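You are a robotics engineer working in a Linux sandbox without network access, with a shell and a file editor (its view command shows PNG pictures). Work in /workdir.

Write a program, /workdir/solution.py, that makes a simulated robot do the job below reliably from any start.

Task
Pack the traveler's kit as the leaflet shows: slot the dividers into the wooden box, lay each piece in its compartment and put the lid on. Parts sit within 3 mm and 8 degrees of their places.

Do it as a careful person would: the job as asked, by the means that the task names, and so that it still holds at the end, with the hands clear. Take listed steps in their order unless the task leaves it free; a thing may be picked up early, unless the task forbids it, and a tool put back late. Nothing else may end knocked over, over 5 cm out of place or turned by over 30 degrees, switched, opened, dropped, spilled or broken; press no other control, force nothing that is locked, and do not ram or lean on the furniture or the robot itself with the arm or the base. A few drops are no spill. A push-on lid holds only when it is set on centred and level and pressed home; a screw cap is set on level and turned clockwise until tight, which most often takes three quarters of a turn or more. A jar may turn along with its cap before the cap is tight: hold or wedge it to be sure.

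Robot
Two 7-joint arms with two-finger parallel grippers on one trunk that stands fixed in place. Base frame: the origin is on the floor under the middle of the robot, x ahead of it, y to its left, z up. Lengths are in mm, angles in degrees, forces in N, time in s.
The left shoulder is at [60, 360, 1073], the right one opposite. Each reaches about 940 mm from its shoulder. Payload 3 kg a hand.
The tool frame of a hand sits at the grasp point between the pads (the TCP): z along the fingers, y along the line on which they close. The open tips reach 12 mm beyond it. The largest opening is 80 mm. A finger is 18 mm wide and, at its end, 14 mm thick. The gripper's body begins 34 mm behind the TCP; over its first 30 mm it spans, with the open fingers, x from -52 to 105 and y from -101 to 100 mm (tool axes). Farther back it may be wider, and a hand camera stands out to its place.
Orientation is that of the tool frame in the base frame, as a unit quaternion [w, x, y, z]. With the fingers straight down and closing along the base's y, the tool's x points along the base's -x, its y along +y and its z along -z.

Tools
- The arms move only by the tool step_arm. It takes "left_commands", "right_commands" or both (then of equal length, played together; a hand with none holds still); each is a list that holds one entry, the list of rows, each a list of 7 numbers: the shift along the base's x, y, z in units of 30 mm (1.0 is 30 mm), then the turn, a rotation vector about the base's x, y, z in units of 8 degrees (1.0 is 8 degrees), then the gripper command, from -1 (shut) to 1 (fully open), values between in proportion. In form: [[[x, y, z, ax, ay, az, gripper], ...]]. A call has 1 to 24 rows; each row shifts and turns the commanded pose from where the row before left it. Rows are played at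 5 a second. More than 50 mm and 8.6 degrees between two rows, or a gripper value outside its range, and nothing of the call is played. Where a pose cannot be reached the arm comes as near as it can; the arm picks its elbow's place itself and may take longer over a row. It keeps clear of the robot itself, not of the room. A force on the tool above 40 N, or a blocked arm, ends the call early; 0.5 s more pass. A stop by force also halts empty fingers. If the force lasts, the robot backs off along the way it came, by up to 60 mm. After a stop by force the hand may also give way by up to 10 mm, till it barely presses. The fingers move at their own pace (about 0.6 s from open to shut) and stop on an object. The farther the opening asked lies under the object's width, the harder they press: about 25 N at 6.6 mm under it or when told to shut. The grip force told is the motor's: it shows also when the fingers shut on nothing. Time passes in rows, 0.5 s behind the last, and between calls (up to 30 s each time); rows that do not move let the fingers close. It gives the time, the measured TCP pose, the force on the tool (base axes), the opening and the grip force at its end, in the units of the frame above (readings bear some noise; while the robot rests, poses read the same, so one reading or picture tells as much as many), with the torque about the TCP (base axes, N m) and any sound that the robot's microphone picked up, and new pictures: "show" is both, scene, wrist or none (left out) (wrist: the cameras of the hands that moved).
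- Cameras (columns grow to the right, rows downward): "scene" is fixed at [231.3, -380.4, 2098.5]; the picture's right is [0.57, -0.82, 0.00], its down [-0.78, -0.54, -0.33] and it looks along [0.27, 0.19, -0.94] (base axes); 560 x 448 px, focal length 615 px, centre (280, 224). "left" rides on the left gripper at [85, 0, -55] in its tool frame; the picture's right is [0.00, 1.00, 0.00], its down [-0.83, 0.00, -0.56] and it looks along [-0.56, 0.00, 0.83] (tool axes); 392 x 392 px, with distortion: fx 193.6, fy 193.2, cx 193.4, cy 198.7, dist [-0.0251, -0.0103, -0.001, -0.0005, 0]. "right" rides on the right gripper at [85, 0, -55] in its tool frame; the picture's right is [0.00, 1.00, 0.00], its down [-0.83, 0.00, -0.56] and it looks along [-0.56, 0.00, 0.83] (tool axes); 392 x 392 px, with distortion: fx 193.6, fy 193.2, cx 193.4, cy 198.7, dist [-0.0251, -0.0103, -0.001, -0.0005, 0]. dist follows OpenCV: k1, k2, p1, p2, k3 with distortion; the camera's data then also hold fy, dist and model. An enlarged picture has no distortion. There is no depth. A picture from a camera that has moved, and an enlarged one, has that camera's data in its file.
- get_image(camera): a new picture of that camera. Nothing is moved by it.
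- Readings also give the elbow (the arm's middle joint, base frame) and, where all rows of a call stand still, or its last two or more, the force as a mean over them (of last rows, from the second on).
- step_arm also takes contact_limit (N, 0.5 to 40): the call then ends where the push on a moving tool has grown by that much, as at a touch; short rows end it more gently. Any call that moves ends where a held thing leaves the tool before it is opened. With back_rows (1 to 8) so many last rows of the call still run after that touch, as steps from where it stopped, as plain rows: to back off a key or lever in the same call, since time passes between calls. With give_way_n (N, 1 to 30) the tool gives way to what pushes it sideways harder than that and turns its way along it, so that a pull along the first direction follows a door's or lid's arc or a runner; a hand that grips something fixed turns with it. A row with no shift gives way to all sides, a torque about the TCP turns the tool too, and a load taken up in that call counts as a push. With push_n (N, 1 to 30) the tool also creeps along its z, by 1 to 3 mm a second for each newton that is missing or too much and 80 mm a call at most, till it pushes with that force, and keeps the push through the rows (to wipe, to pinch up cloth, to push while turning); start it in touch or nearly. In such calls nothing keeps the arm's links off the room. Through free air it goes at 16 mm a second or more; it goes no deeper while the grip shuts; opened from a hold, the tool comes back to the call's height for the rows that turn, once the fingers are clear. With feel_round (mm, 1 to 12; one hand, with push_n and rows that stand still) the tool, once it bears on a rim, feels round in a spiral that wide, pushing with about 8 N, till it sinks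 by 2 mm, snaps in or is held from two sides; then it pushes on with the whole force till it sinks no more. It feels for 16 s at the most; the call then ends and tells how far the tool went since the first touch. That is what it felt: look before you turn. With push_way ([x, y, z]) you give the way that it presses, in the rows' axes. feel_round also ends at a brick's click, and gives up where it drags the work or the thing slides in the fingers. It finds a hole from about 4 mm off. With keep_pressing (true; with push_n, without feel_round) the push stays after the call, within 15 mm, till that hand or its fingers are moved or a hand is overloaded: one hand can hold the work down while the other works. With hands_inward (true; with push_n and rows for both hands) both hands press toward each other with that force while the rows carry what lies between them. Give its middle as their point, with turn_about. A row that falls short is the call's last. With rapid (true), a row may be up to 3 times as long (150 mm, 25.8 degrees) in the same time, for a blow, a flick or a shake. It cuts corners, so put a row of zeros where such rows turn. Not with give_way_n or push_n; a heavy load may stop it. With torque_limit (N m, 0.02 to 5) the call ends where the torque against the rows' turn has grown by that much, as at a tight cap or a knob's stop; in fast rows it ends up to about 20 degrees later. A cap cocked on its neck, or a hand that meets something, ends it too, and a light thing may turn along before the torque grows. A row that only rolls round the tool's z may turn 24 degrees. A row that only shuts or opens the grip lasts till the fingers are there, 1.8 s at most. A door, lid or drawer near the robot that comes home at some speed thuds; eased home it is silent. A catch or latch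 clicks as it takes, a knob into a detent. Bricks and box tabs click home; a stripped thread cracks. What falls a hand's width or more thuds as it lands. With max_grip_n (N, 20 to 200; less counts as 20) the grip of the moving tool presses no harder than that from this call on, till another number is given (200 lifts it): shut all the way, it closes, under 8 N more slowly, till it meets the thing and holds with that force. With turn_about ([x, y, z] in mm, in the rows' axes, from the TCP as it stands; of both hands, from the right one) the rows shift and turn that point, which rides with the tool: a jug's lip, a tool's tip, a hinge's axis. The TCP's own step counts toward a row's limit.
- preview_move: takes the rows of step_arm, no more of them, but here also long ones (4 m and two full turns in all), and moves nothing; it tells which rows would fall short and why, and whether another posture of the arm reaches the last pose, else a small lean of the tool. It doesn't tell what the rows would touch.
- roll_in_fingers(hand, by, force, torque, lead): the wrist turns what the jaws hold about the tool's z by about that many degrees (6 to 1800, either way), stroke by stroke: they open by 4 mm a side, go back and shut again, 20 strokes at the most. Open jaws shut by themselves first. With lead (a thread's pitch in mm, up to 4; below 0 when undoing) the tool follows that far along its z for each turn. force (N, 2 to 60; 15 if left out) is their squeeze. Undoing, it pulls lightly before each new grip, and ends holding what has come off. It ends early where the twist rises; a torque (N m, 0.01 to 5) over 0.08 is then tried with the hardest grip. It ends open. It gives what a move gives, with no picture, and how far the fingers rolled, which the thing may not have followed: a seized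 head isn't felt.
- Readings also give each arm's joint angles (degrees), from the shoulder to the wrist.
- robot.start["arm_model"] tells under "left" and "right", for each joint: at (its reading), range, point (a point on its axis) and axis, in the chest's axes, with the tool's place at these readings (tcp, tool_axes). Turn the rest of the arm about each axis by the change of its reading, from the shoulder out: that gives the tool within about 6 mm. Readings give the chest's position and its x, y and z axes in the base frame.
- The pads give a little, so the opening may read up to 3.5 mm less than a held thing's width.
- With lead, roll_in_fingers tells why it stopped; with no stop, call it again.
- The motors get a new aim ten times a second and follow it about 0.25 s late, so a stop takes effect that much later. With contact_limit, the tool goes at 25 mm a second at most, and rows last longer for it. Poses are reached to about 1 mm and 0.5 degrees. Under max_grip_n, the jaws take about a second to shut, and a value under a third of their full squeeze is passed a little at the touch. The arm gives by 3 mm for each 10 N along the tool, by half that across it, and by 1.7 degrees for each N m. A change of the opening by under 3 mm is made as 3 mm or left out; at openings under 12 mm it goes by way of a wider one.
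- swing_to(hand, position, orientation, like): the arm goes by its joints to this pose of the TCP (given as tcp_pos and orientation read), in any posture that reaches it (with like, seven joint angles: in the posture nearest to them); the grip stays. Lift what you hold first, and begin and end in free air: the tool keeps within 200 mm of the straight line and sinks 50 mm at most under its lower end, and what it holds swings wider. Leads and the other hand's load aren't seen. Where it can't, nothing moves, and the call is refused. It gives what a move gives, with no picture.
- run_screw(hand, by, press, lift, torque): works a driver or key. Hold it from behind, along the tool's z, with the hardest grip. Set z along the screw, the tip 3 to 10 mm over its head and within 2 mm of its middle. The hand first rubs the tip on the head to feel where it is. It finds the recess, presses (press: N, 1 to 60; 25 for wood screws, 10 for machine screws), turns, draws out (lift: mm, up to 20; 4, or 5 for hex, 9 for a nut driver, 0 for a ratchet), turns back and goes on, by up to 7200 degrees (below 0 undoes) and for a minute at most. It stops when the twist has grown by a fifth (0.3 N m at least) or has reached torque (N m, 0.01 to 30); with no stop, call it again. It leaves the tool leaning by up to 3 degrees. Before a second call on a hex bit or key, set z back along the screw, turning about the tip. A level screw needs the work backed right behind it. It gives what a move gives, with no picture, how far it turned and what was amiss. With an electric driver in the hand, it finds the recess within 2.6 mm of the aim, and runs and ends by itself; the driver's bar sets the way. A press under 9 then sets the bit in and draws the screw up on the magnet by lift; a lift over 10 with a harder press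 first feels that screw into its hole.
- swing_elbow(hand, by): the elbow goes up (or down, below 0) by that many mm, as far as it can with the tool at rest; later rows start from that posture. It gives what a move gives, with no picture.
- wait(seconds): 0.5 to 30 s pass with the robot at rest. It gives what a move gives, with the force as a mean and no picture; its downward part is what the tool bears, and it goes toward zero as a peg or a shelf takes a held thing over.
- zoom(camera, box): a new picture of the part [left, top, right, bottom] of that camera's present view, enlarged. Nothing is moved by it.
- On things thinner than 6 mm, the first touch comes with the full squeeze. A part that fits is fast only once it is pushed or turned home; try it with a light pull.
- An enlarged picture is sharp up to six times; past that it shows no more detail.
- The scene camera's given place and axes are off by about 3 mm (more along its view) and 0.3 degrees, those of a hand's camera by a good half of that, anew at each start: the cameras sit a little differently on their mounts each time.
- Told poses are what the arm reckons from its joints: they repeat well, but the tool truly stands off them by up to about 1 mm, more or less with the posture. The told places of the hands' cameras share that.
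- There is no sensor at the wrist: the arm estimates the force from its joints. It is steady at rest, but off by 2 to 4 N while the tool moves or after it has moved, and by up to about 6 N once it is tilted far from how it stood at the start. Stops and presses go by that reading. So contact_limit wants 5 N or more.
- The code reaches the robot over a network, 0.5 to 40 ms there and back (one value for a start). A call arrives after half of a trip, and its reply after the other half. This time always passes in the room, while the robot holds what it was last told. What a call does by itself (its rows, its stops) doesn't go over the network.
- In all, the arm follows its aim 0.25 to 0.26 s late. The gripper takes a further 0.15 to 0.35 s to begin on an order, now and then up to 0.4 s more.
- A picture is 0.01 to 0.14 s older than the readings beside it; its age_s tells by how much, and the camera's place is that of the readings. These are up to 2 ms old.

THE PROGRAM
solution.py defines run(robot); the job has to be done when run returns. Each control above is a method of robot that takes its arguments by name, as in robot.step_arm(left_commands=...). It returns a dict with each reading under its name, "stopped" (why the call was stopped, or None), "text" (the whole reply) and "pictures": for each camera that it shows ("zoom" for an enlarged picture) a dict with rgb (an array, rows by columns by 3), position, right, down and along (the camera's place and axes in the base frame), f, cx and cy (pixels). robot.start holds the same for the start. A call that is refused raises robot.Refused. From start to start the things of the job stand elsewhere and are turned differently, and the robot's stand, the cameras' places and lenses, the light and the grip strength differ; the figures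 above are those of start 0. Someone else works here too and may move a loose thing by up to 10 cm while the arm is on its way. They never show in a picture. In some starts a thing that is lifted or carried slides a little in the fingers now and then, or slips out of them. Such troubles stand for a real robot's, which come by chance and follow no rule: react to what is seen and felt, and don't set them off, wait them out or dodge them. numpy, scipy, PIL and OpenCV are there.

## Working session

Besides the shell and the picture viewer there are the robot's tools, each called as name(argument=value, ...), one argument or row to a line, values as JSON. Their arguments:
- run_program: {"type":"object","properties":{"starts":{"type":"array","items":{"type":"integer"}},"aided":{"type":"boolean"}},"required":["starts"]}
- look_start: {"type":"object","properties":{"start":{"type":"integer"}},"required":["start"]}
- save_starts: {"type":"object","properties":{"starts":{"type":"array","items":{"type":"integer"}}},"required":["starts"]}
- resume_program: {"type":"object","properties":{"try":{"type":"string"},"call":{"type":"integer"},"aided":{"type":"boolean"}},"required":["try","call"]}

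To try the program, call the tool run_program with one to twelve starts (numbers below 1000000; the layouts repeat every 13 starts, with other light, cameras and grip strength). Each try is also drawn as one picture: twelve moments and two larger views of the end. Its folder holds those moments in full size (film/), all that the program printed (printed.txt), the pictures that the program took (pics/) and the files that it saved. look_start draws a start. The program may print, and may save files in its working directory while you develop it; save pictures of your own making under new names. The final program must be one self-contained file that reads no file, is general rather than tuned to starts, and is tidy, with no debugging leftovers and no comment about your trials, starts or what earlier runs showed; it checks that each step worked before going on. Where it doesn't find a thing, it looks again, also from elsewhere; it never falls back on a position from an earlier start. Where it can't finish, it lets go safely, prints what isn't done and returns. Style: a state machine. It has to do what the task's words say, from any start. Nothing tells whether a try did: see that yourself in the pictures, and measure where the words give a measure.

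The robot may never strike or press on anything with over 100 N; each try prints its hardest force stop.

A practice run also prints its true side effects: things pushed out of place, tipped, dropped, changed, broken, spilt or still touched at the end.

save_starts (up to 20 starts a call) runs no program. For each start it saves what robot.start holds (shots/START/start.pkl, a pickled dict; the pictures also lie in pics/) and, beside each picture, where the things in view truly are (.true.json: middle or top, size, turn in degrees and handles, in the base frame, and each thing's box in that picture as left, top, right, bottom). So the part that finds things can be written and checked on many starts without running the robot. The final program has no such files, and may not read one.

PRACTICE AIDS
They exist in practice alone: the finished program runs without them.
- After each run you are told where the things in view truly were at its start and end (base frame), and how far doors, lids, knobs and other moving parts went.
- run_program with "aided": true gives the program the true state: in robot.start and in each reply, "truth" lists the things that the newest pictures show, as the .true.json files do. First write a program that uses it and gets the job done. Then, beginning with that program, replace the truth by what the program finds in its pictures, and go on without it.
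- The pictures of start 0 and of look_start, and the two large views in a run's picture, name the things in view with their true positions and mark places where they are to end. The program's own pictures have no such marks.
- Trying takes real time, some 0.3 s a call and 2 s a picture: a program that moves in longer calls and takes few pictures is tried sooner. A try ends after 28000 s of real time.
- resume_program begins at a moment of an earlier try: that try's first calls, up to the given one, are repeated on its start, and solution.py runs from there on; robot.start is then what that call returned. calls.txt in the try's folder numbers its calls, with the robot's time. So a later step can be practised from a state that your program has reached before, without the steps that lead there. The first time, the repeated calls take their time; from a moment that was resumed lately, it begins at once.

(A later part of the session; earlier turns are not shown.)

```bash
cd /workdir && cat dev/p3.py dev/p4.py
```

```text
# --------------------------------------------------------------------------------- planning

SHOULDERS = {"left": np.array([60.0, 360.0, 1073.0]), "right": np.array([60.0, -360.0, 1073.0])}
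UPPER_ARM, FOREARM, ELBOW_CRANK = 326.5, 392.5, 12.1
WRIST_OFFSET, HAND_LENGTH = 88.0, 207.0
WRIST_MIDDLE, WRIST_RANGE = {"left": 45.0, "right": -45.0}, 164.0
FINGERS_DOWN = np.diag([-1.0, 1.0, -1.0])
TIP, PAD = 12.0, 5.0
WALL_GAP = 24.0

HOLDS = {  # how far the fingertips reach down from a thing's top, and how far over its place it is let go
    "bee tin": (9, 10), "tree tin": (9, 10), "teal tape": (7, 6), "red tape": (8, 1),
    "stamp box": (6, 9), "pink tickets": (6, 9), "manila tags": (6, 12), "key": (6.5, 2),
    **{name: (11, 0) for name in DIVIDERS},
}


def tool_poses(tips, yaws, tilts=0.0):
    """Poses with the pads over the tips and their lowest edge at that height; tilt is about the closing line."""
    yaws, tilts, _ = np.broadcast_arrays(np.atleast_1d(yaws), tilts, np.atleast_2d(tips)[:, 0])
    tools = np.tile(np.eye(4), (len(yaws), 1, 1))
    turns = Rotation.from_euler("ZY", np.column_stack([yaws, -tilts]), degrees=True)
    tools[:, :3, :3] = turns.as_matrix() @ FINGERS_DOWN
    tools[:, :3, 3] = tips - PAD * tools[:, :3, 2] * [1, 1, 0]
    tools[:, 2, 3] += -TIP * tools[:, 2, 2] + 9 * np.abs(tools[:, 2, 0])
    return tools


def wrist_of(hand, tools):
    """With the elbow up: the wrist's centre, the last joint's turn from the middle of its range, the forearm's roll."""
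    axis = tools[..., :3, 2]
    flange = tools[..., :3, 3] - HAND_LENGTH * axis - SHOULDERS[hand]
    forearm = unit(flange * [1, 1, 0])
    for share in (1, 0.6, 0.6, 0.6, 0):
        out = unit(forearm - (forearm * axis).sum(-1, keepdims=True) * axis)
        centre = flange - WRIST_OFFSET * out
        far = np.linalg.norm(centre, axis=-1, keepdims=True)
        bend = np.arccos(np.clip((far ** 2 + FOREARM ** 2 - UPPER_ARM ** 2) / (2 * far * FOREARM), -1, 1))
        slope = np.arcsin(centre[..., 2:] / far) - bend - np.radians(ELBOW_CRANK)
        ahead = unit(centre * [1, 1, 0])
        forearm = forearm + share * (ahead * np.cos(slope) + UP * np.sin(slope) - forearm)
    turn = np.degrees(np.arctan2((out * tools[..., :3, 1]).sum(-1), -(out * tools[..., :3, 0]).sum(-1)))
    roll = np.degrees(np.arccos(np.clip((np.cross(axis, out) * np.cross(ahead, UP)).sum(-1), -1, 1)))
    return centre + SHOULDERS[hand], wrap(turn - WRIST_MIDDLE[hand]), roll


def strain(hand, tools, spare=0.0):
    """How hard the poses are for the arm: 0 where they are easy, infinite where they are out of its range."""
    centre, turn, roll = wrist_of(hand, tools)
    slack = UPPER_ARM + FOREARM - np.linalg.norm(centre - SHOULDERS[hand], axis=-1)
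    play = WRIST_RANGE - np.abs(turn)
    cost = np.maximum(1 - slack / 15, 0) + np.maximum(1 - play / 60, 0) + roll / 100
    return np.where((slack > 1 + spare) & (play > 10 + spare + roll / 3) & (roll < 50), cost, np.inf)


def hand_points(opening):
    """Points on the surface of the hand, in the tool frame."""
    def shell(x, y, z):
        points = grid(span(*x, 6), span(*y, 6), span(*z, 6))
        return points[np.isin(points[:, 0], x) | np.isin(points[:, 1], y) | (points[:, 2] == z[1])]

    finger = grid(span(-9, 9, 4.5), span(0, 1, 0.34), span(-34, TIP, 4))
    finger[:, 1] = opening / 2 + finger[:, 1] * (14.3 + 0.6 * np.maximum(-3.7 - finger[:, 2], 0))
    link = [at_height(disc(96), z) for z in (-110, -150, -210)]
    return np.vstack([finger, finger * [1, -1, 1], shell((-22, 22), (-101, 101), (-76, -34)),
                      shell((-52, -22), (-16, 16), (-80, -44)), shell((22, 108), (-22, 22), (-80, -45)),
                      grid([-30, 30], [-98, 98], [-90, -110]), grid([-25, 25], [-95], [-110, -150]), *link])


def clear(relief, hand, tools, opening):
    """Which poses keep the hand and the wrist above the relief."""
    def above(points):
        cells = np.rint((points[..., :2] - CORNER) / CELL).astype(int).clip(0, np.array(SHAPE) - 1)
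        return (points[..., 2] > relief[cells[..., 0], cells[..., 1]]).all(-1)

    points = hand_points(opening) @ tools[:, :3, :3].transpose(0, 2, 1) + tools[:, None, :3, 3]
    ball = 62 * unit(grid([-1, 0, 1], [-1, 0, 1], [-1, 0]))
    return above(points) & above(wrist_of(hand, tools)[0][:, None] + ball)


@dataclass
class Move:
    """One way to move a thing: where the tool takes it and where it leaves it."""
    hand: str
    take: np.ndarray
    leave: np.ndarray
    opening: float
    cost: float
    twist: float = 0.0


class World:
    """Where the things were last seen, and what the arms can do with them from there."""

    def __init__(self, poses, borders):
        self.poses, self.borders = poses, borders
        points = cell_points(TABLE)
        past = {side: apply(inverse(pose), points)[:, 0].reshape(SHAPE) for side, pose in borders.items()}
        self.inset = -np.max(list(past.values()), axis=0)
        self.room = np.float32(TABLE + 1 + np.clip(1.5 * (past["far"] + 4), 0, 300) + 999 * (past["right"] > WALL_GAP))

    def having(self, **poses):
        """A copy in which some things stand elsewhere, or with None are gone."""
        other = copy.copy(self)
        other.poses = {name: pose for name, pose in {**self.poses, **poses}.items() if pose is not None}
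        return other

    def without(self, *names):
        return self.having(**dict.fromkeys(names))

    def place(self, name):
        return self.poses["box"] @ PLACES[name]

    def relief(self, margin):
        """For each cell, the height that the hand has to keep above."""
        solids = []
        for name, pose in self.poses.items():
            for x, y, length, width, bottom, top in KINDS[name].blocks:
                grown = length + 2 * margin, width + 2 * margin
                outline = disc(grown[0]) if KINDS[name].round else oblong(*grown, x, y)
                corners = apply(pose, np.vstack([at_height(outline, bottom), at_height(outline, top)]))
                solids.append((corners[:, 2].max() + 2, cv2.convexHull(np.float32(corners[:, :2]))[:, 0]))
        relief = np.zeros(SHAPE, np.float32)
        for top, outline in sorted(solids, key=lambda solid: solid[0]):
            paint(relief, outline, top)
        return np.maximum(relief, self.room)

    def effort(self, hand, tools, opening, spare=0.0):
        """The strain of the poses, raised where the hand passes close to something and infinite where it hits."""
        cost = strain(hand, tools, spare)
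        for margin, penalty in ((2.5 + spare / 2, np.inf), (7, 0.7)):
            open_ones = np.flatnonzero(np.isfinite(cost))
            if len(open_ones):
                cost[open_ones[~clear(self.relief(margin), hand, tools[open_ones], opening)]] += penalty
        return cost

    def packing(self, name, spare=0.0):
        """The best way to take a thing straight to its place in the box, or None."""
        holds, opening = packing_holds(name)
        takes = (np.array([self.poses[name] @ frame(yaw=yaw) for yaw in own_turns(name)])[:, None] @ holds).reshape(-1, 4, 4)
        leaves = np.tile(self.place(name) @ holds, (len(takes) // len(holds), 1, 1))
        takes[:, 2, 3] += np.maximum(TABLE + 1.2 - lowest_tip(takes), 0)
        moves = []
        for hand in hands_for(name):
            cost = self.without(*self.poses).effort(hand, leaves, opening, spare) + np.abs(takes[:, 2, 0]) * 5
            open_ones = np.isfinite(cost)
            cost[open_ones] += self.without(name).effort(hand, takes[open_ones], opening, spare)
            best = cost.argmin()
            moves += [Move(hand, takes[best], leaves[best], opening, cost[best])] * bool(np.isfinite(cost[best]))
        return min(moves, key=lambda move: move.cost, default=None)

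    def fetching(self, name, spare=0.0):
        """The ways to take a piece off the table, however awkward, as (cost, tool, opening, twist), best first.

        twist is how far the closing jaws will turn the piece.
        """
        kind, pose, ways = KINDS[name], self.poses[name], []
        length, width, height = kind.size
        if kind.round:
            sides = [(np.arange(0, 360, 10), 0, length + 10, (-5, 0, 5))]
        elif name == "key":
            sides = [(np.array([0, 180]), 0, 22, (-8, 0, 8))]
        else:
            sides = [(turn + np.array([0, 180]), twist,
                      across / np.cos(np.radians(twist)) + 18 * np.tan(np.radians(abs(twist))) + 10,
                      span(-along / 2 + 11, along / 2 - 11, 12) if twist == 0 else (-5, 0, 5))
                     for turn, along, across in ((0, length, width), (90, width, length))
                     for twist in (0, -12, 12, -24, 24, -36, 36)]
        others = self.without(name)
        for turns, twist, opening, offsets in sides:
            if opening > 80:
                continue
            turn, tilt, offset, depth = grid(turns + twist, np.arange(-45, 46, 3), offsets, (0, 4)).T
            tip = max(pose[2, 3] + height - 13, TABLE + 2.5) if name != "key" else max(pose[2, 3] - 2, TABLE + 1.2)
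            tips = at_height(pose[:2, 3] + offset[:, None] * heading(yaw_of(pose) + turn)[:, :2], tip)
            tips[:, 2] += depth * (name != "key")
            tools = tool_poses(tips, yaw_of(pose) + turn, tilt)
            cost = np.abs(tilt) / 12 + np.abs(offset) / (6 if kind.round else 20) + depth / 8 + abs(twist) / 12
            cost += strain("right", tools, spare)
            chosen = np.argsort(cost)[:500]
            chosen = chosen[np.isfinite(cost[chosen])]
            cost = cost[chosen] + others.effort("right", tools[chosen], opening, spare)
            ways += [(c, tool, opening, twist) for c, tool in zip(cost, tools[chosen]) if np.isfinite(c)]
        return sorted(ways, key=lambda way: way[0])

    def staging(self, name, later=None):
        """A way to move a piece to a free spot from which it can be packed, or None.

        later is the box's pose to come, whose way there has to stay free.
        """
        ways = self.fetching(name)
        if not ways:
            return None
        cost, take, opening, twist = ways[0]
        held = inverse(take) @ self.poses[name] @ frame(yaw=twist)
        others = self.without(name)
        then = others if later is None else others.having(box=later)
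        free = np.uint8((others.relief(0) < TABLE + 2) & (self.inset > 0))
        for pose in [] if later is None else between(self.poses["box"], later):
            paint(free, footprint("box", pose), 0)
        room = cv2.distanceTransform(free, cv2.DIST_L2, 5)[::5, ::5].ravel() * CELL - KINDS[name].size[0] / 2
        spots = cell_points(TABLE).reshape(*SHAPE, 3)[::5, ::5].reshape(-1, 3)
        far = np.linalg.norm(spots[:, :2] - SHOULDERS["right"][:2], axis=1)
        merit = np.minimum(room, 45) - 0.05 * np.linalg.norm(spots - self.poses[name][:3, 3], axis=1)
        merit[(room < 14) | (far > 775) | (far < 570 + 4 * lean_of(take)) | (spots[:, 1] > 0)] = -np.inf
        for _ in range(40):
            spot = spots[merit.argmax()]
            if not np.isfinite(merit.max()):
                break
            merit[np.linalg.norm(spots - spot, axis=1) < 25] = -np.inf
            turns = np.array([0, -15, 15, -30, 30] + ([] if lean_of(take) > 10 else [-60, 60, -90, 90, -135, 135]))
            turns = turns + bearing("right", spot) - bearing("right", take[:3, 3])
            poses = np.array([frame(spot, yaw_of(self.poses[name]) + twist + turn) for turn in turns])
            leaves = poses @ inverse(held)
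            leaves[:, 2, 3] += np.maximum(TABLE + 1.5 - lowest_tip(leaves), 0)
            costs = others.effort("right", leaves, opening, 3) + np.arange(len(turns)) * 0.05
            for i in np.argsort(costs)[:4]:
                if np.isfinite(costs[i]) and then.having(**{name: poses[i]}).packing(name, 5):
                    return Move("right", take, leaves[i], opening, cost + costs[i], twist)
        return None

    def sliding(self, goal):
        """The best way to pull the box by a wall to the goal, or None."""
        box = self.poses["box"]
        spots = [(x, 70.5 * side, 0) for x in (-80, -40, 0, 40, 80) for side in (-1, 1)]
        spots += [(115.5 * side, y, 90) for y in (-35, 0, 35) for side in (-1, 1)]
        spots = np.vstack([spots, spots + np.array([0, 0, 180])])
        holds = tool_poses(at_height(spots[:, :2], RIM - 11), spots[:, 2])
        takes, leaves = box @ holds, goal @ holds
        pull = unit(leaves[:, :2, 3] - takes[:, :2, 3])
        arm = takes[:, :2, 3] - box[:2, 3]
        cost = np.abs(arm[:, 0] * pull[:, 1] - arm[:, 1] * pull[:, 0]) / 60 + np.linalg.norm(arm, axis=1) / 100
        cost += self.without("box").effort("right", takes, 24) + self.without("box").effort("right", leaves, 24)
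        cost[np.abs(wrist_of("right", takes)[1] - wrist_of("right", leaves)[1]) > 120] = np.inf
        best = cost.argmin()
        return Move("right", takes[best], leaves[best], 24, cost[best]) if np.isfinite(cost[best]) else None

    def serves(self, names, spare=0.0):
        """Whether, with the box where it is, each of these things can be got to its place."""
        return all(self.packing(name, spare) for name in names if name not in PIECES) and not self.hindered(names, spare)

    def hindered(self, names, spare=0.0):
        """The pieces among these that can't be taken or can't be laid in, whatever other pieces are cleared away."""
        def able(name):
            laying = strain("right", self.place(name) @ packing_holds(name)[0], spare).min()
            alone = self.without(*(other for other in PIECES if other != name))
            return np.isfinite(laying) and (alone.packing(name) or alone.fetching(name))
        return [name for name in names if name in PIECES and not able(name)]

    def box_goal(self, names):
        """Where to pull the box so that it serves these things, with the pieces to clear away first, or None."""
        box = self.poses["box"]
        steps = grid(np.arange(-152, 81, 8), np.arange(-140, 141, 10), np.arange(-45, 46, 5))
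        goals = np.tile(box, (len(steps), 1, 1))
        goals[:, :3, :3] = Rotation.from_euler("z", steps[:, 2], degrees=True).as_matrix() @ box[:3, :3]
        goals[:, :2, 3] += steps[:, :2]
        way = np.linalg.norm(steps[:, :2], axis=1)
        cost = way / 100 + np.abs(steps[:, 2]) / 50 + 0.5 * (way > 47) + 0.5 * (np.abs(steps[:, 2]) > 27)
        for name in names:
            holds = packing_holds(name)[0]
            starts = np.array([self.poses[name] @ frame(yaw=yaw) @ holds for yaw in own_turns(name)])
            open_ones = np.flatnonzero(np.isfinite(cost))
            least = np.full(len(open_ones), np.inf)
            for hand in hands_for(name):
                for hold in holds[np.isfinite(strain(hand, starts)).any(0) | (name in PIECES)]:
                    leaves = goals[open_ones] @ (PLACES[name] @ hold)
                    least = np.minimum(least, strain(hand, leaves, 5) + 5 * abs(hold[2, 0]))
            cost[open_ones] += least * (0.5 if name == "lid" else 0.15)
        steps, goals, cost = (array[np.isfinite(cost)] for array in (steps, goals, cost))
        corners = goals[:, None, :3, :3] @ at_height(KINDS["box"].outline(), 0)[..., None]
        cells = np.rint((corners[..., :2, 0] + goals[:, None, :2, 3] - CORNER) / CELL).astype(int)
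        cells = cells.clip(0, np.array(SHAPE) - 1)
        cost[self.inset[cells[..., 0], cells[..., 1]].min(1) < 12] = np.inf
        in_way = {name: swept(box, steps, name, pose) for name, pose in self.poses.items()
                  if name != "box" and not inside(box, pose)}
        for name, hit in in_way.items():
            cost[hit] += 1.5 if name in PIECES and name != "key" and self.fetching(name) else np.inf
        for _ in range(60):
            if not len(cost) or not np.isfinite(cost.min()):
                break
            best = cost.argmin()
            cleared = [name for name, hit in in_way.items() if hit[best]]
            then = self.having(box=goals[best], **dict.fromkeys(cleared))
            rest = [name for name in names if name not in cleared]
            if all(then.packing(name, 3) for name in rest if name not in PIECES):
                stuck = then.hindered(rest, 3)
                if "key" not in stuck and all(self.fetching(name) for name in stuck) and self.without(*cleared).sliding(goals[best]):
                    return goals[best], cleared + stuck
            cost[(np.abs(steps - steps[best]) < (9, 11, 6)).all(1)] = np.inf
        return None


def bearing(hand, point):
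    return float(np.degrees(np.arctan2(*(point[1::-1] - SHOULDERS[hand][1::-1]))))


def lowest_tip(tools):
    return tools[..., 2, 3] + TIP * tools[..., 2, 2] - 9 * np.abs(tools[..., 2, 0])


def inside(box, pose):
    return bool((np.abs(apply(inverse(box), pose[:3, 3])[:2]) < (118, 73)).all())


def between(start, end, count=6):
    turn = wrap(yaw_of(end) - yaw_of(start))
    return [frame(start[:3, 3] + share * (end[:3, 3] - start[:3, 3]), yaw_of(start) + share * turn)
            for share in np.linspace(0, 1, count)]


def swept(box, steps, name, pose):
    """For each step (x, y, turn) of the box, whether it comes too close to that thing on its way."""
    points = apply(pose, rim(KINDS[name].outline(), 0, 8)[:, :3])[:, :2] - box[:2, 3]
    points = np.vstack([points, footprint(name, pose)[:4] - box[:2, 3]])

    def gap(moved):
        way = heading(yaw_of(box) + moved[:, 2])
        x, y = (points - moved[:, None, :2]).transpose(2, 0, 1)
        along, across = x * way[:, :1] + y * way[:, 1:2], y * way[:, :1] - x * way[:, 1:2]
        return np.maximum(np.abs(along) - 118.5, np.abs(across) - 73.5).min(1)

    least = min(8.0, gap(np.zeros((1, 3)))[0] - 1.5)
    return np.any([gap(steps * share) < least for share in (0.15, 0.3, 0.5, 0.75, 1)], axis=0)


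def hands_for(name):
    return ("left", "right") if name == "lid" else ("right",)


def own_turns(name):
    """The turns that leave a thing looking the same."""
    if "tape" in name:
        return np.arange(0, 360, 15)
    return (0, 180) if "short" in name or name == "lid" else (0,)


def packing_holds(name):
    """The tool poses, in a thing's own frame, with which it can be set into the box, and the opening for them."""
    length, width, height = KINDS[name].size
    if name == "lid":
        yaws, tilts = grid(np.arange(0, 360, 10), (0, -8, -16, -22, -28, -34)).T
        return tool_poses((0, 0, KNOB_TOP - 16), yaws, tilts), KNOB + 16
    tip = height - HOLDS[name][0]
    if name in DIVIDERS:
        yaws, tilts = grid((0, 180), (0, -6, 6, -12, -18)).T
        return tool_poses(heading(yaws) * (86 - length / 2) + (0, 0, tip), yaws, tilts), 16
    if KINDS[name].round:
        return tool_poses((0, 0, tip), (45, 135, 225, 315)), length + 10
    return tool_poses((1 if name == "key" else 0, 0, tip), (0, 180)), 14 if name == "key" else width + 10


# ----------------------------------------------------------------------------------- an arm

CAMERA_AXES = np.array([[0, 1, 0], [-0.8264, 0, -0.5632], [-0.5632, 0, 0.8264]])
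PICTURE = 392
ELBOW_LEAN = {"left": 0.0, "right": -8.0}
CARRY = TABLE + RIM + 24


class Setback(Exception):
    """A step did not work; the job may still go on after a new look."""


class Arm:
    """One arm with its gripper and its camera."""

    def __init__(self, robot, hand):
        self.robot, self.hand = robot, hand
        self.lens = robot.start["pictures"][hand]
        self.mount, self.calibrated = np.eye(4), False
        self.read(robot.start)
        self.aim, self.opening, self.aim_known = self.pose, self.width, True

    def read(self, reply):
        w, x, y, z = reply[f"{self.hand}_orientation"]
        self.pose = frame(reply[f"{self.hand}_tcp_pos"])
        self.pose[:3, :3] = Rotation.from_quat([x, y, z, w]).as_matrix()
        self.width = reply[f"{self.hand}_width"]
        self.force = np.array(reply[f"{self.hand}_ft_force"])
        self.joints = reply[f"{self.hand}_joint angles"]

    def play(self, poses, **options):
        """Leads the tool through the poses, and returns why it was stopped, if it was."""
        poses = [self.aim, *poses]
        rows = [[*(b[:3, 3] - a[:3, 3]) / 30, *rotation_vector(b[:3, :3] @ a[:3, :3].T) / 8, self.opening / 40 - 1]
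                for a, b in zip(poses, poses[1:])]
        for first in range(0, len(rows), 24):
            commands = {f"{self.hand}_commands": [np.round(rows[first:first + 24], 5).tolist()]}
            reply = self.robot.step_arm(**commands, **options)
            self.read(reply)
            if reply["stopped"]:
                self.aim, self.aim_known = self.pose, False
                return reply["stopped"]
        self.aim = poses[-1]
        return None

    def path(self, goal, step, turn):
        """Poses on the straight way to the goal that keep the last joint within its range."""
        start = self.aim
        change = goal[:3, :3] @ start[:3, :3].T
        *_, z, w = Rotation.from_matrix(change).as_quat()
        natural = bearing(self.hand, goal[:3, 3]) - bearing(self.hand, start[:3, 3])
        natural -= wrist_of(self.hand, goal)[1] - wrist_of(self.hand, start)[1]
        yaw = natural + wrap(np.degrees(2 * np.arctan2(z, w)) - natural)
        lean = rotation_vector(rotation_matrix(-yaw * UP) @ change)
        way = goal[:3, 3] - start[:3, 3]
        count = int(np.ceil(1.25 * max(np.linalg.norm(way) / step, np.hypot(yaw, np.linalg.norm(lean)) / turn, 0.1)))
        shares = np.linspace(0, 1, count + 1)[1:]
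        poses = []
        for share in shares - 0.25 * np.sin(2 * np.pi * shares) / (2 * np.pi):
            pose = shifted(start, share * way)
            pose[:3, :3] = rotation_matrix(share * yaw * UP) @ rotation_matrix(share * lean) @ start[:3, :3]
            poses.append(pose)
        return poses

    def move(self, goal, step=40.0, turn=8.0, **options):
        """A straight move through free air."""
        stopped = self.play(self.path(goal, step, turn), **options)
        if stopped:
            raise Setback(f"the {self.hand} arm was stopped: {stopped}")
        if not self.aim_known:
            self.aim_known = True
            miss = self.pose[:3, 3] - self.aim[:3, 3]
            self.aim = shifted(self.aim, miss - miss.clip(-0.4, 0.4))

    def touch(self, goal, force=8.0, step=4.0):
        """A slow straight move that ends where it meets something; returns how far short of the goal."""
        start = self.aim
        way = unit(goal[:3, 3] - start[:3, 3])
        if self.play(self.path(goal, step, 2.0), contact_limit=force):
            self.aim = shifted(goal, way * ((self.pose[:3, 3] - goal[:3, 3]) @ way))
        return float((goal[:3, 3] - self.pose[:3, 3]) @ way)

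    def rise(self, by, step=20.0):
        self.move(shifted(self.aim, by * UP), step)

    def grip(self, opening, rows=1):
        self.opening = min(opening, 80.0)
        self.play([self.aim] * rows)
        return self.width

    def tuck_elbow(self):
        """Turning the tool swings the elbow out sideways; this brings it back, leaning a little off the wall."""
        change = ELBOW_LEAN[self.hand] - self.joints[2]
        if abs(change) > 9:
            x, y, z, w = Rotation.from_matrix(self.aim[:3, :3]).as_quat()
            like = self.joints + change * np.array([-0.8, 0, 1, 0, -0.8, 0, 0.4])
            try:
                self.read(self.robot.swing_to(hand=self.hand, position=self.aim[:3, 3].tolist(),
                                              orientation=[w, x, y, z], like=like.tolist()))
            except self.robot.Refused:
                pass

    def travel(self, goal, wall, step=40.0):
        """Goes up clear of everything, across and down to the goal; turns only well away from wall and leaflet."""
        start = self.aim
        level = max(aloft(start)[2, 3], aloft(goal)[2, 3], min(start[2, 3], goal[2, 3]))
        stops = [shifted(pose, max(level - pose[2, 3], 0) * UP) for pose in (start, goal)]
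        if np.linalg.norm(rotation_vector(goal[:3, :3] @ start[:3, :3].T)) > 12:
            inner = [pose.copy() for pose in stops]
            for pose in inner:
                pose[:2, 3] = min(pose[0, 3], 810), max(pose[1, 3], wall + 200)
            stops[1:1] = inner
        for stop in stops:
            if not np.allclose(stop, self.aim, atol=1e-3):
                poses = self.path(stop, step, 8.0)
                for leg in np.array_split(poses, len(poses) // 14 + 1):
                    self.move(leg[-1], step)
                    self.tuck_elbow()
        if not np.allclose(goal, self.aim, atol=1e-3):
            self.move(goal, step)

    def look(self, points=None, margin=0.15):
        """A picture enlarged so that the points just fit in, or the whole view."""
        low, side = np.zeros(2), PICTURE
        if points is not None:
            local = (apply(inverse(self.pose), points) - CAMERA_PLACE) @ CAMERA_AXES.T
            pixels = self.lens["f"] * local[:, :2] / np.maximum(local[:, 2:], 1) + [self.lens["cx"], self.lens["cy"]]
            pixels = pixels.clip(0, PICTURE)
            side = int(np.clip(np.ptp(pixels, axis=0).max() * (1 + 2 * margin), PICTURE / 6, PICTURE))
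            low = ((pixels.min(0) + pixels.max(0) - side) / 2).clip(0, PICTURE - side)
        return self.zoom(*low, side)

    def zoom(self, left, top, side):
        box = [int(left), int(top), int(left) + side, int(top) + side]
        picture = self.robot.zoom(camera=self.hand, box=box)["pictures"]["zoom"]
        return View(picture, self.pose, self.width, self.mount)


def aloft(tool):
    """The pose raised, if need be, till the hand and what it may hold pass over the box."""
    lowest = min(apply(tool, hand_points(40))[:, 2].min() - 5, lowest_tip(tool) - 12)
    return shifted(tool, max(CARRY - lowest, 0) * UP)
```

```bash
cd /workdir && cat dev/p5.py; cat dev/dbg.py; cat dev/build.sh
```

```text
# ---------------------------------------------------------------------------------- the job

PARK = {"left": (430, 430, 1050), "right": (480, -340, 1020)}
OUTLOOKS = [[(568, 37, 1085, 38), (673, -161, 1085, 18), (705, -382, 1085, -2)],
            [(560, 110, 1050, 25), (690, -40, 1050, 0), (720, -230, 1050, 10), (690, -380, 1050, -25)]]
SEARCH_ORDER = ["lid", "divider rest", "pink tickets", "stamp box", "teal tape", "red tape", "tree tin",
                "manila tags", "key rest", "bee tin"]
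REST_SLOTS, REST_FLOOR, KEY_BED = (34, 0, -34), 4, 11
SEEN = 0.4
SETBACKS = 25


def upright(x, y, z, yaw):
    pose = frame((x, y, z), yaw)
    pose[:3, :3] = pose[:3, :3] @ FINGERS_DOWN
    return pose


def corners_of(name, pose):
    outline = KINDS[name].outline()
    return apply(pose, np.vstack([at_height(outline, 0), at_height(outline, KINDS[name].size[2])]))


def seated(name, held):
    """A thing's pose in the tool frame once the pads have centred and squared it."""
    held = held.copy()
    if not KINDS[name].round and name != "lid":
        held = held @ frame(yaw=-wrap(np.degrees(np.arctan2(-held[1, 0], held[1, 1])), 90))
    held[1, 3] = 0
    return held


class Packer:
    """The job as a state machine: each state is a method that returns the next one."""

    def __init__(self, robot):
        self.left, self.right = Arm(robot, "left"), Arm(robot, "right")
        self.arms = {"left": self.left, "right": self.right}
        self.arm = self.right
        self.world = None
        self.todo = list(PLACES)
        self.unchecked = []
        self.name = self.move = self.deliver = None
        self.held = self.taken_at = None
        self.box_goal, self.to_clear = None, []
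        self.arranged = False
        self.setbacks = 0

    # ---- moving and looking

    def travel(self, goal, step=40.0):
        wall = self.world.borders["right"][1, 3] - WALL_GAP if self.world else -550.0
        self.arm.travel(goal, wall, step)

    def park(self):
        self.travel(upright(*PARK[self.arm.hand], 0))

    def use(self, hand):
        if self.arm is not self.arms[hand]:
            self.park()
            self.arm = self.arms[hand]

    def vantage(self, point, height, beyond=45.0):
        """An upright pose within reach and clear of the wall from which the camera sees the point from above."""
        shoulder, yaw = SHOULDERS[self.arm.hand], bearing(self.arm.hand, point)
        far = np.linalg.norm(point[:2] - shoulder[:2])
        radius = min(far + beyond, 770)
        x, y, _ = shoulder + radius * heading(yaw)
        y = max(y, self.world.borders["right"][1, 3] + 110)
        return upright(x, y, TABLE + max(height, 1.4 * (far - radius + 85) - 55), yaw)

    def screens(self, name):
        """The box and the dividers, which may hide part of that thing."""
        return [(pose, KINDS[other].blocks) for other, pose in self.world.poses.items()
                if other != name and (other == "box" or other in DIVIDERS)]

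    def glance(self):
        """The camera's whole view, less what the hand holds."""
        return self.masked(self.arm.look())

    def masked(self, view):
        if self.held is not None:
            view.screens.append((self.arm.pose @ self.held, KINDS[self.name].blocks))
        return view

    def packed(self):
        return [name for name in PLACES if name not in self.todo]

    def set_box(self, pose):
        self.world.poses["box"] = shifted(pose, (TABLE - pose[2, 3]) * UP)
        self.world.poses.update({name: self.world.place(name) for name in self.packed()})

    def check_box(self, views, shift=6.0, turn=3.0):
        """Measures the box anew; returns its pose as the camera sees it."""
        fittings = [name for name in self.packed() if name in DIVIDERS]
        pose, quality = fit(views, "box", self.world.poses["box"], shift, turn, 2, fittings=fittings)
        if quality < 0.55:
            raise Setback("the box is not where it was")
        self.set_box(pose)
        return pose

    def calibrate_on(self, name, pose):
        """Finds how the camera sits on its mount; returns the pictures and the thing's pose."""
        spot = self.vantage(pose[:3, 3], 150, beyond=0)
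        views = []
        for turn in (-50, 40, 130):
            self.travel(upright(*spot[:2, 3], TABLE + 150, bearing(self.arm.hand, spot[:3, 3]) + turn))
            views.append(self.arm.look(corners_of(name, pose), 0.05))
        rough = [fit([view], name, pose, 14, 4, 6)[0] for view in views]
        pose = frame((*np.median([p[:2, 3] for p in rough], axis=0), pose[2, 3]), yaw_of(rough[1]))
        pose, mount, quality = calibrate(views, name, pose)
        if quality < 0.6:
            raise Setback(f"the {self.arm.hand} camera could not be checked on the {name}")
        self.arm.mount[:], self.arm.calibrated = mount, True
        return views, pose

    def find_borders(self, views):
        wood, white = colour_map(views, "wood", TABLE), colour_map(views, "white", TABLE)
        return {"near": border(wood, grid(span(500, 640, 2), [-150]), 180, span(-250, 250, 10))[0],
                "right": border(wood, grid([720], span(-700, -440, 2)), -90, span(-130, 130, 5))[0],
                "far": border(white, grid(span(880, 1020, 2), span(-260, -60, 20)), 0, span(-170, 170, 5))[0]}

    def find_box(self, views, before):
        """The box's pose, the right way round; before is where it last stood, if that is known."""
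        fittings = [name for name in self.packed() if name in DIVIDERS]
        box, _ = search(views, KINDS["box"], self.world.inset > 0)
        box, quality = fit(views, "box", box, 14, 6, 4, fittings=fittings if before is None else ())
        if quality < SEEN:
            raise Setback("the box was not found")
        box = shifted(box, (TABLE - box[2, 3]) * UP)
        if before is not None:
            return box @ frame(yaw=180 * (abs(wrap(yaw_of(box) - yaw_of(before))) > 90))
        close, box = self.calibrate_on("box", box)
        return box @ frame(yaw=180 * (end_sign(close, "box", box) < 0))

    def find_dividers(self, views, rest, names):
        """Which of these dividers stand in which slot of their rest."""
        best = (0, {})
        for turned in (rest, rest @ frame(yaw=90)):
            fits = {(name, slot): fit(views, name, turned @ frame((0, slot, REST_FLOOR)), 7, 3)
                    for name in names for slot in REST_SLOTS}
            for slots in itertools.permutations(REST_SLOTS, len(names)):
                chosen = {name: fits[name, slot] for name, slot in zip(names, slots)}
                best = max(best, (sum(quality for _, quality in chosen.values()), chosen), key=lambda b: b[0])
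        return {name: pose for name, (pose, quality) in best[1].items() if quality > 0.3}

    def find_things(self, views, wanted):
        poses = self.world.poses
        allowed = np.uint8(self.world.inset > 0)
        paint(allowed, footprint("box", poses["box"], 8), 0)
        for name in SEARCH_ORDER:
            if name in wanted or "rest" in name:
                pose, match = search(views, KINDS[name], allowed > 0)
                if match > 0.35:
                    poses[name] = fit(views, name, pose, 6, 6 if KINDS[name].turn else 0)[0]
                    paint(allowed, footprint(name, poses[name], 10), 0)
        dividers = [name for name in DIVIDERS if name in wanted]
        if dividers and "divider rest" in poses:
            poses.update(self.find_dividers(views, poses["divider rest"], dividers))
        if "key" in wanted and "key rest" in poses:
            poses["key"] = shifted(poses["key rest"], KEY_BED * UP)

    def inspect(self, name):
        """Looks closely at a thing where it was last seen."""
        pose, small = self.world.poses[name], KINDS[name].size[0] < 100
        self.travel(self.vantage(pose[:3, 3], 140 if small else 170))
        view = self.arm.look(corners_of(name, pose), 0.3 if small else 0.1)
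        pose, quality = identify([view], name, pose, 7, self.screens(name))
        if quality < SEEN:
            raise Setback(f"the {name} is not where it was")
        self.world.poses[name] = pose

    def check_held(self):
        """Measures anew how the held thing sits in the fingers."""
        arm, name = self.arm, self.name
        if name in DIVIDERS:
            views = [arm.look(), arm.zoom(160, 20, 70), arm.zoom(135, 100, 130)]
        else:
            views = [arm.look(corners_of(name, arm.pose @ self.held), 0.2)]
        held, quality = fit_held(views, name, arm.pose, self.held)
        if quality < SEEN:
            raise Setback(f"the {name} is not seen in the fingers")
        self.held = held

    def tool_for(self, place, height=0.0, turn=0.0):
        """The tool's pose with the held thing so high over its place, and turned."""
        return place @ frame((0, 0, height), turn) @ inverse(self.held)

    def place_of_held(self):
        """The held thing's place, the way round that was planned."""
        places = [self.world.place(self.name) @ frame(yaw=yaw) for yaw in own_turns(self.name)]
        return min(places, key=lambda place: abs(wrap(yaw_of(place) - yaw_of(self.move.leave @ self.held))))

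    def let_go(self, opening):
        self.arm.grip(opening, 3)
        self.held = None

    def done_with(self, name):
        self.todo.remove(name)
        self.unchecked = {"key": ["key", "manila tags"]}.get(name, [name])
        self.set_box(self.world.poses["box"])

    # ---- states

    def begin(self):
        self.arm = self.left
        self.use("right")
        return self.survey

    def survey(self):
        """Finds the table's borders and all things that are not yet packed."""
        if self.held is None:
            self.use("right")
            self.arm.opening = 80
        wanted = [name for name in self.todo if self.held is None or name != self.name]
        before = self.world.poses.get("box") if self.world else None
        views = []
        for outlooks in OUTLOOKS:
            for outlook in outlooks:
                self.travel(upright(*outlook))
                views.append(self.masked(self.arm.zoom(78, 0, 230)))
            borders = self.world.borders if self.world else self.find_borders(views)
            self.world = World({} if before is None else {"box": before}, borders)
            before = self.find_box(views, before)
            self.set_box(before)
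            self.find_things(views, wanted)
            missing = [name for name in wanted if name not in self.world.poses]
            if not missing:
                break
        else:
            raise Setback(f"the {missing[0]} was not found")
        if "long divider" in wanted:
            self.inspect("long divider")
        self.arranged = False
        return self.choose if self.held is None else self.deliver

    def choose(self):
        """Picks the next step."""
        if self.unchecked:
            return self.verify
        if not self.todo:
            return self.finish
        if not self.arranged:
            self.arranged, self.box_goal = True, None
            if not self.world.serves(self.todo):
                plan = self.world.box_goal(self.todo) or self.world.box_goal(self.todo[:-1])
                self.box_goal, self.to_clear = plan or (None, [])
        if self.box_goal is not None and not self.to_clear:
            return self.slide_box
        self.name = self.todo[0] if self.box_goal is None else self.to_clear.pop(0)
        if self.name != "lid":
            self.inspect(self.name)
        self.move = self.world.packing(self.name) if self.box_goal is None else None
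        self.deliver = self.fit_lid if self.name == "lid" else self.slot if self.name in DIVIDERS else self.lay
        if not self.move and self.name in PIECES:
            self.move, self.deliver = self.world.staging(self.name, self.box_goal), self.stage
        if not self.move:
            raise Setback(f"no way to the {self.name} was found")
        self.use(self.move.hand)
        if not self.arm.calibrated:
            self.world.poses["lid"] = self.calibrate_on("lid", self.world.poses["lid"])[1]
            return self.choose
        return self.fetch

    def slide_box(self):
        """Pulls the box by a wall to where all its places can be reached."""
        self.use("right")
        arm = self.arm
        self.travel(self.vantage(self.world.poses["box"][:3, 3], 170, 0))
        self.check_box([self.glance()])
        move = self.world.sliding(self.box_goal)
        if not move:
            raise Setback("no way to the box was found")
        arm.opening = move.opening
        self.travel(aloft(move.take))
        self.check_box([self.glance()], 8)
        if arm.touch(move.take, 8) > 2.5 or not 3 < arm.grip(0) < 8:
            raise Setback("the fingers did not get the box's wall")
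        arm.move(move.leave, 6, 1.5)
        arm.grip(move.opening)
        self.set_box(self.box_goal)
        self.box_goal = None
        self.travel(self.vantage(self.world.poses["box"][:3, 3], 170, 0))
        self.check_box([self.glance()], 15, 8)
        return self.choose

    def fetch(self):
        """Comes down on a thing, having seen once more that it is there, and lifts it."""
        arm, name, move = self.arm, self.name, self.move
        pose = self.world.poses[name]
        arm.opening = max(move.opening, 40)
        self.travel(aloft(shifted(move.take, 35 * UP)))
        view = arm.look(corners_of(name, pose), 0.25)
        seen, quality = fit([view], name, pose, 5, 4 if KINDS[name].turn else 0, screens=self.screens(name))
        if quality < SEEN:
            raise Setback(f"the {name} is not where it was")
        self.taken_at = seen @ inverse(pose) @ move.take
        arm.opening = move.opening
        arm.move(shifted(self.taken_at, 18 * UP), 20)
        if arm.touch(self.taken_at, 10) > 2.5:
            raise Setback(f"the fingers met something on their way down to the {name}")
        if arm.grip(0) < 1:
            raise Setback(f"the fingers found no {name}")
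        self.held = seated(name, inverse(arm.pose) @ seen)
        del self.world.poses[name]
        arm.rise(15, 5)
        return self.deliver

    def stage(self):
        """Sets the held piece down where it can be taken better."""
        arm, leave = self.arm, self.move.leave
        self.travel(shifted(leave, 15 * UP), 25)
        arm.touch(shifted(leave, 0.5 * UP), 6)
        pose = arm.pose @ self.held
        self.world.poses[self.name] = frame((*pose[:2, 3], TABLE), yaw_of(pose))
        self.let_go(self.move.opening)
        return self.choose

    def slot(self):
        """Brings the held divider in askew, straightens it under the rim and lowers it into its slots."""
        arm, name = self.arm, self.name
        skew = (20 if name == "long divider" else 26) * np.sign(wrist_of(arm.hand, self.move.leave)[1])
        self.travel(self.tool_for(self.place_of_held(), 62, skew) @ frame((-22, 0, 0)), 25)
        self.check_held()
        self.check_box([self.glance()])
        place = self.place_of_held()
        arm.move(self.tool_for(place, 46, skew), 10, 4)
        if arm.touch(self.tool_for(place, 28, skew), 6) > 2:
            raise Setback(f"the {name} did not go in under the rim")
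        arm.play([self.tool_for(place, 28, skew * share) for share in np.linspace(0.95, 0, 12) ** 1.5])
        for aside in (0, 1.2, -1.2):
            self.check_box([self.glance()])
            place = self.place_of_held() @ frame((0, aside, 0))
            arm.move(self.tool_for(place, 26))
            if arm.touch(self.tool_for(place, -4), 9, 3) < 4 + 3.5:
                break
            arm.move(self.tool_for(place, 28), 5)
        else:
            raise Setback(f"the {name} did not go into its slots")
        self.let_go(16)
        self.done_with(name)
        return self.choose

    def lay(self):
        """Lowers the held piece into its compartment as far as the fingers fit, and lets it go."""
        arm, name = self.arm, self.name
        self.travel(aloft(self.tool_for(self.place_of_held())), 25)
        self.check_held()
        self.check_box([self.glance()])
        pose, place = arm.pose @ self.held, self.place_of_held()
        middle = apply(pose, (0, 0, KINDS[name].size[2] / 2))
        turn = wrap(yaw_of(place) - yaw_of(pose))
        release = frame(place[:3, 3], turn) @ frame(-middle) @ arm.pose
        release[:3, :3] = upright(0, 0, 0, yaw_of(release) + 180)[:3, :3]
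        release[2, 3] = place[2, 3] + KINDS[name].size[2] - HOLDS[name][0] + TIP + HOLDS[name][1]
        arm.move(shifted(release, (TABLE + RIM + TIP + 16 - release[2, 3]) * UP), 10)
        arm.touch(release, 6)
        self.let_go(KINDS[name].size[1] + 1.5 if name != "key" else 14)
        self.done_with(name)
        arm.rise(25, 10)
        return self.choose

    def verify(self):
        """Measures how a packed thing lies."""
        name = self.name = self.unchecked[0]
        self.travel(aloft(self.arm.aim))
        self.arm.opening = 80
        self.travel(self.vantage(self.world.place(name)[:3, 3], 140 if name in PIECES else 170))
        place = self.check_box([self.glance()]) @ PLACES[name]
        pose, quality = fit([self.arm.look(corners_of(name, place), 0.25)], name, place,
                            6, 0 if "tape" in name else 10, 2, screens=self.screens(name))
        off = inverse(place) @ pose
        print(name[:6], off[:3, 3].round(1), round(yaw_of(off), 1), round(quality, 2))
        self.unchecked.remove(name)
        return self.choose

    def fit_lid(self):
        arm = self.arm
        place = self.place_of_held()
        back = unit((SHOULDERS[arm.hand] - place[:3, 3]) * [1, 1, 0])
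        self.travel(shifted(self.tool_for(place, 35), 110 * back), 20)
        self.check_held()
        self.check_box([self.glance()])
        place = self.place_of_held()
        arm.move(self.tool_for(place, 16), 15)
        arm.move(self.tool_for(place, 11), 15)
        d = inverse(place) @ arm.pose @ self.held
        short = arm.touch(self.tool_for(place, -4), 9, 3)
        print("lid", d[:3, 3].round(2), round(yaw_of(d), 2), round(lean_of(d), 2), "short", round(short - 4, 1))
        self.let_go(self.move.opening)
        self.todo.remove("lid")
        return self.choose

    def recover(self):
        """Gets clear after a setback and looks at everything anew."""
        arm = self.arm
        self.setbacks += 1
        if self.setbacks > SETBACKS:
            return self.finish
        if self.held is None and arm.opening == 0:
            arm.grip(arm.width + 10)
        arm.move(aloft(arm.aim), 10)
        if arm.width < 1:
            self.held = None
        return self.survey

    def finish(self):
        self.park()
        if self.todo:
            print("Not done:", ", ".join(self.todo))
        return None


def run(robot):
    packer = Packer(robot)
    state = packer.begin
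    while state:
        try:
            state = state()
        except Setback as setback:
            print(f"Setback: {setback}.")
            state = packer.recover


# ======== development logging ========
import pickle, traceback, time as _time
_LOG = {'pics': [], 'fits': []}
_NOW = {'truth': None, 't': 0}
_f = open('log.txt', 'w')
def _p(*a):
    print('%6.1f' % _NOW['t'], *a, file=_f, flush=True)
_TN = {'box':'keepsake box','lid':'keepsake box lid','divider rest':'divider rest','key rest':'key rest','long divider':'long divider','first short divider':'short divider','second short divider':'short divider','bee tin':'bee seal tin','tree tin':'tree seal tin','teal tape':'teal washi tape','stamp box':'postage stamp box','pink tickets':'pink ticket bundle','manila tags':'manila tag bundle','red tape':'red washi tape','key':'little brass key'}
_OUT = []
def print(*a, file=None, flush=False):
    import builtins
    if file is None:
        _p('>>', *a); _OUT.append(('%.0f ' % _NOW['t'] if 'Setb' in str(a[0]) else '') + ' '.join(map(str, a))[:110])
    else: builtins.print(*a, file=file, flush=flush)
class _Spy:
    def __init__(s, r): s.r = r; s.start = r.start; s.Refused = r.Refused; s.n = 0
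    def __getattr__(s, k):
        def call(**kw):
            try: rep = getattr(s.r, k)(**kw); s.n += 1
            except s.Refused as e: _p('REFUSED', k, e); raise
            _NOW['t'] = rep.get('t', _NOW['t'])
            if rep.get('truth'): _NOW['truth'] = rep['truth']
            if k not in ('zoom', 'preview_move'):
                h = kw.get('hand') or ('left' if 'left_commands' in kw else 'right')
                rows = kw.get(h + '_commands', [[]])[0]
                w, x, y, z = rep[h + '_orientation']; R = Rotation.from_quat([x, y, z, w]).as_matrix()
                _p(f"#{s.n} {k[:5]} {h[0]} n{len(rows)}", rep[h + '_tcp_pos'], 'yaw %.1f lean %.1f' % (np.degrees(np.arctan2(-R[0, 1], R[1, 1])), lean_of(R)), 'w', rep[h + '_width'], 'F', rep[h + '_ft_force'], 'q', np.round([*rep[h + '_joint angles'], rep[h + '_elbow'][1]]).astype(int).tolist(), {a: b for a, b in kw.items() if 'commands' not in a and a not in ('hand', 'position', 'orientation', 'like')} or '', rep['stopped'] or '', [l for l in rep['text'].split('\n') if 'sound' in l or 'heard' in l] or '')
            return rep
        return call
_vi = View.__init__
def _vinit(s, picture, tool, opening, mount):
    _vi(s, picture, tool, opening, mount); s.id = len(_LOG['pics'])
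    d = {k: v for k, v in picture.items() if k != 'rgb'}
    d.update(png=cv2.imencode('.png', picture['rgb'])[1], tcp=tool[:3, 3].copy(), R=tool[:3, :3].copy(), w=opening, truth=_NOW['truth'], t=_NOW['t'])
    _LOG['pics'].append(d)
View.__init__ = _vinit
_fit = fit
_QUIET = [0]
def _tr(name, pose, views):
    c = apply(pose, (0, 0, KINDS[name].size[2] / 2))
    L = [t for t in (_LOG['pics'][views[-1].id]['truth'] or []) if t['name'] == _TN.get(name) and 'size' in t]
    if not L: return ''
    t = min(L, key=lambda t: np.linalg.norm(c - t['centre']))
    return 'err %s %.1f tilt %s' % (np.round(c - t['centre'], 1), wrap(yaw_of(pose) - t['yaw']), t['tilt'])
def _rec(kind, views, name, pose, out, q, a, k):
    _LOG['fits'].append(dict(kind=kind, name=name, views=[v.id for v in views], mount=views[0].mount.copy(), init=pose, out=out, q=q, a=a, k=k))
    d = inverse(pose) @ out
    _p(f"  {kind}{len(_LOG['fits'])-1} {name} v{[v.id for v in views]} q{q:.2f}", np.round(out[:3, 3], 1), '%.1f/%.1f' % (yaw_of(out), lean_of(out)), 'moved', np.round(d[:3, 3], 1), '%.1f' % yaw_of(d), _tr(name, out, views))
def fit(views, name, pose, *a, **k):
    out, q = _fit(views, name, pose, *a, **k)
    if not _QUIET[0]: _rec('fit', views, name, pose, out, q, a, k)
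    return out, q
_fh = fit_held
def fit_held(views, name, tool, held, *a, **k):
    out, q = _fh(views, name, tool, held, *a, **k)
    _rec('held', views, name, tool @ held, tool @ out, q, a, k)
    d = out @ inverse(held); _p('     slip xyz', np.round(d[:3, 3], 1), 'pitch %.1f' % rotation_vector(d[:3, :3])[1])
    return out, q
_identify = identify
def identify(views, name, pose, *a, **k):
    _QUIET[0] += 1
    try: out, q = _identify(views, name, pose, *a, **k)
    finally: _QUIET[0] -= 1
    _rec('ident', views, name, pose, out, q, a, k)
    return out, q
_fd = Packer.find_dividers
def _find(s, *a, **k):
    _QUIET[0] += 1
    try: r = _fd(s, *a, **k)
    finally: _QUIET[0] -= 1
    _p('  dividers', {n[:5]: np.round([*p[:2, 3], yaw_of(p)]).tolist() for n, p in r.items()}); return r
Packer.find_dividers = _find
_es = end_sign
def end_sign(views, name, pose):
    v = _es(views, name, pose); _p('  sign', name, round(v, 3)); return v
_cal = calibrate
def calibrate(views, name, pose):
    r = _cal(views, name, pose); _p('  cal', np.round(r[1][:3, 3], 2), np.round(rotation_vector(r[1][:3, :3]), 2), round(r[2], 2), _tr(name, r[0], views)); return r
def _wrap_state(n):
    f = getattr(Packer, n)
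    def g(s):
        _p('STATE', n, s.name or '')
        try: return f(s)
        except Setback as e: _p('SETBACK', e); raise
    g.__name__ = n; setattr(Packer, n, g)
_src = [n for n in Packer.__dict__ if callable(Packer.__dict__[n]) and Packer.__dict__[n].__code__.co_argcount == 1 and not (Packer.__dict__[n].__code__.co_flags & 12) and n not in ('park','glance','packed','check_held','place_of_held') and not n.startswith('_')]
for _n in _src: _wrap_state(_n)
SETBACKS = 6
_run = run
def run(robot):
    import builtins
    t0 = _time.process_time()
    try: (globals().get('experiment') or _run)(_Spy(robot))
    except Exception:
        _p(traceback.format_exc()); _OUT.append(traceback.format_exc()[-300:])
    finally:
        pickle.dump(_LOG, open('log.pkl', 'wb'))
        builtins.print('\n'.join(_OUT)[-1200:]); builtins.print('pics', len(_LOG['pics']), 'cpu %.0f' % (_time.process_time() - t0))
#!/bin/bash
# usage: build.sh [final | dbg [experiment.py]]
cd /workdir/dev
if [ "$1" = final ]; then cat p[0-9].py > ../solution.py; else cat p[0-9].py dbg.py $2 > ../solution.py; fi
python3 -c "import ast;ast.parse(open('/workdir/solution.py').read())" && wc -l ../solution.py
```

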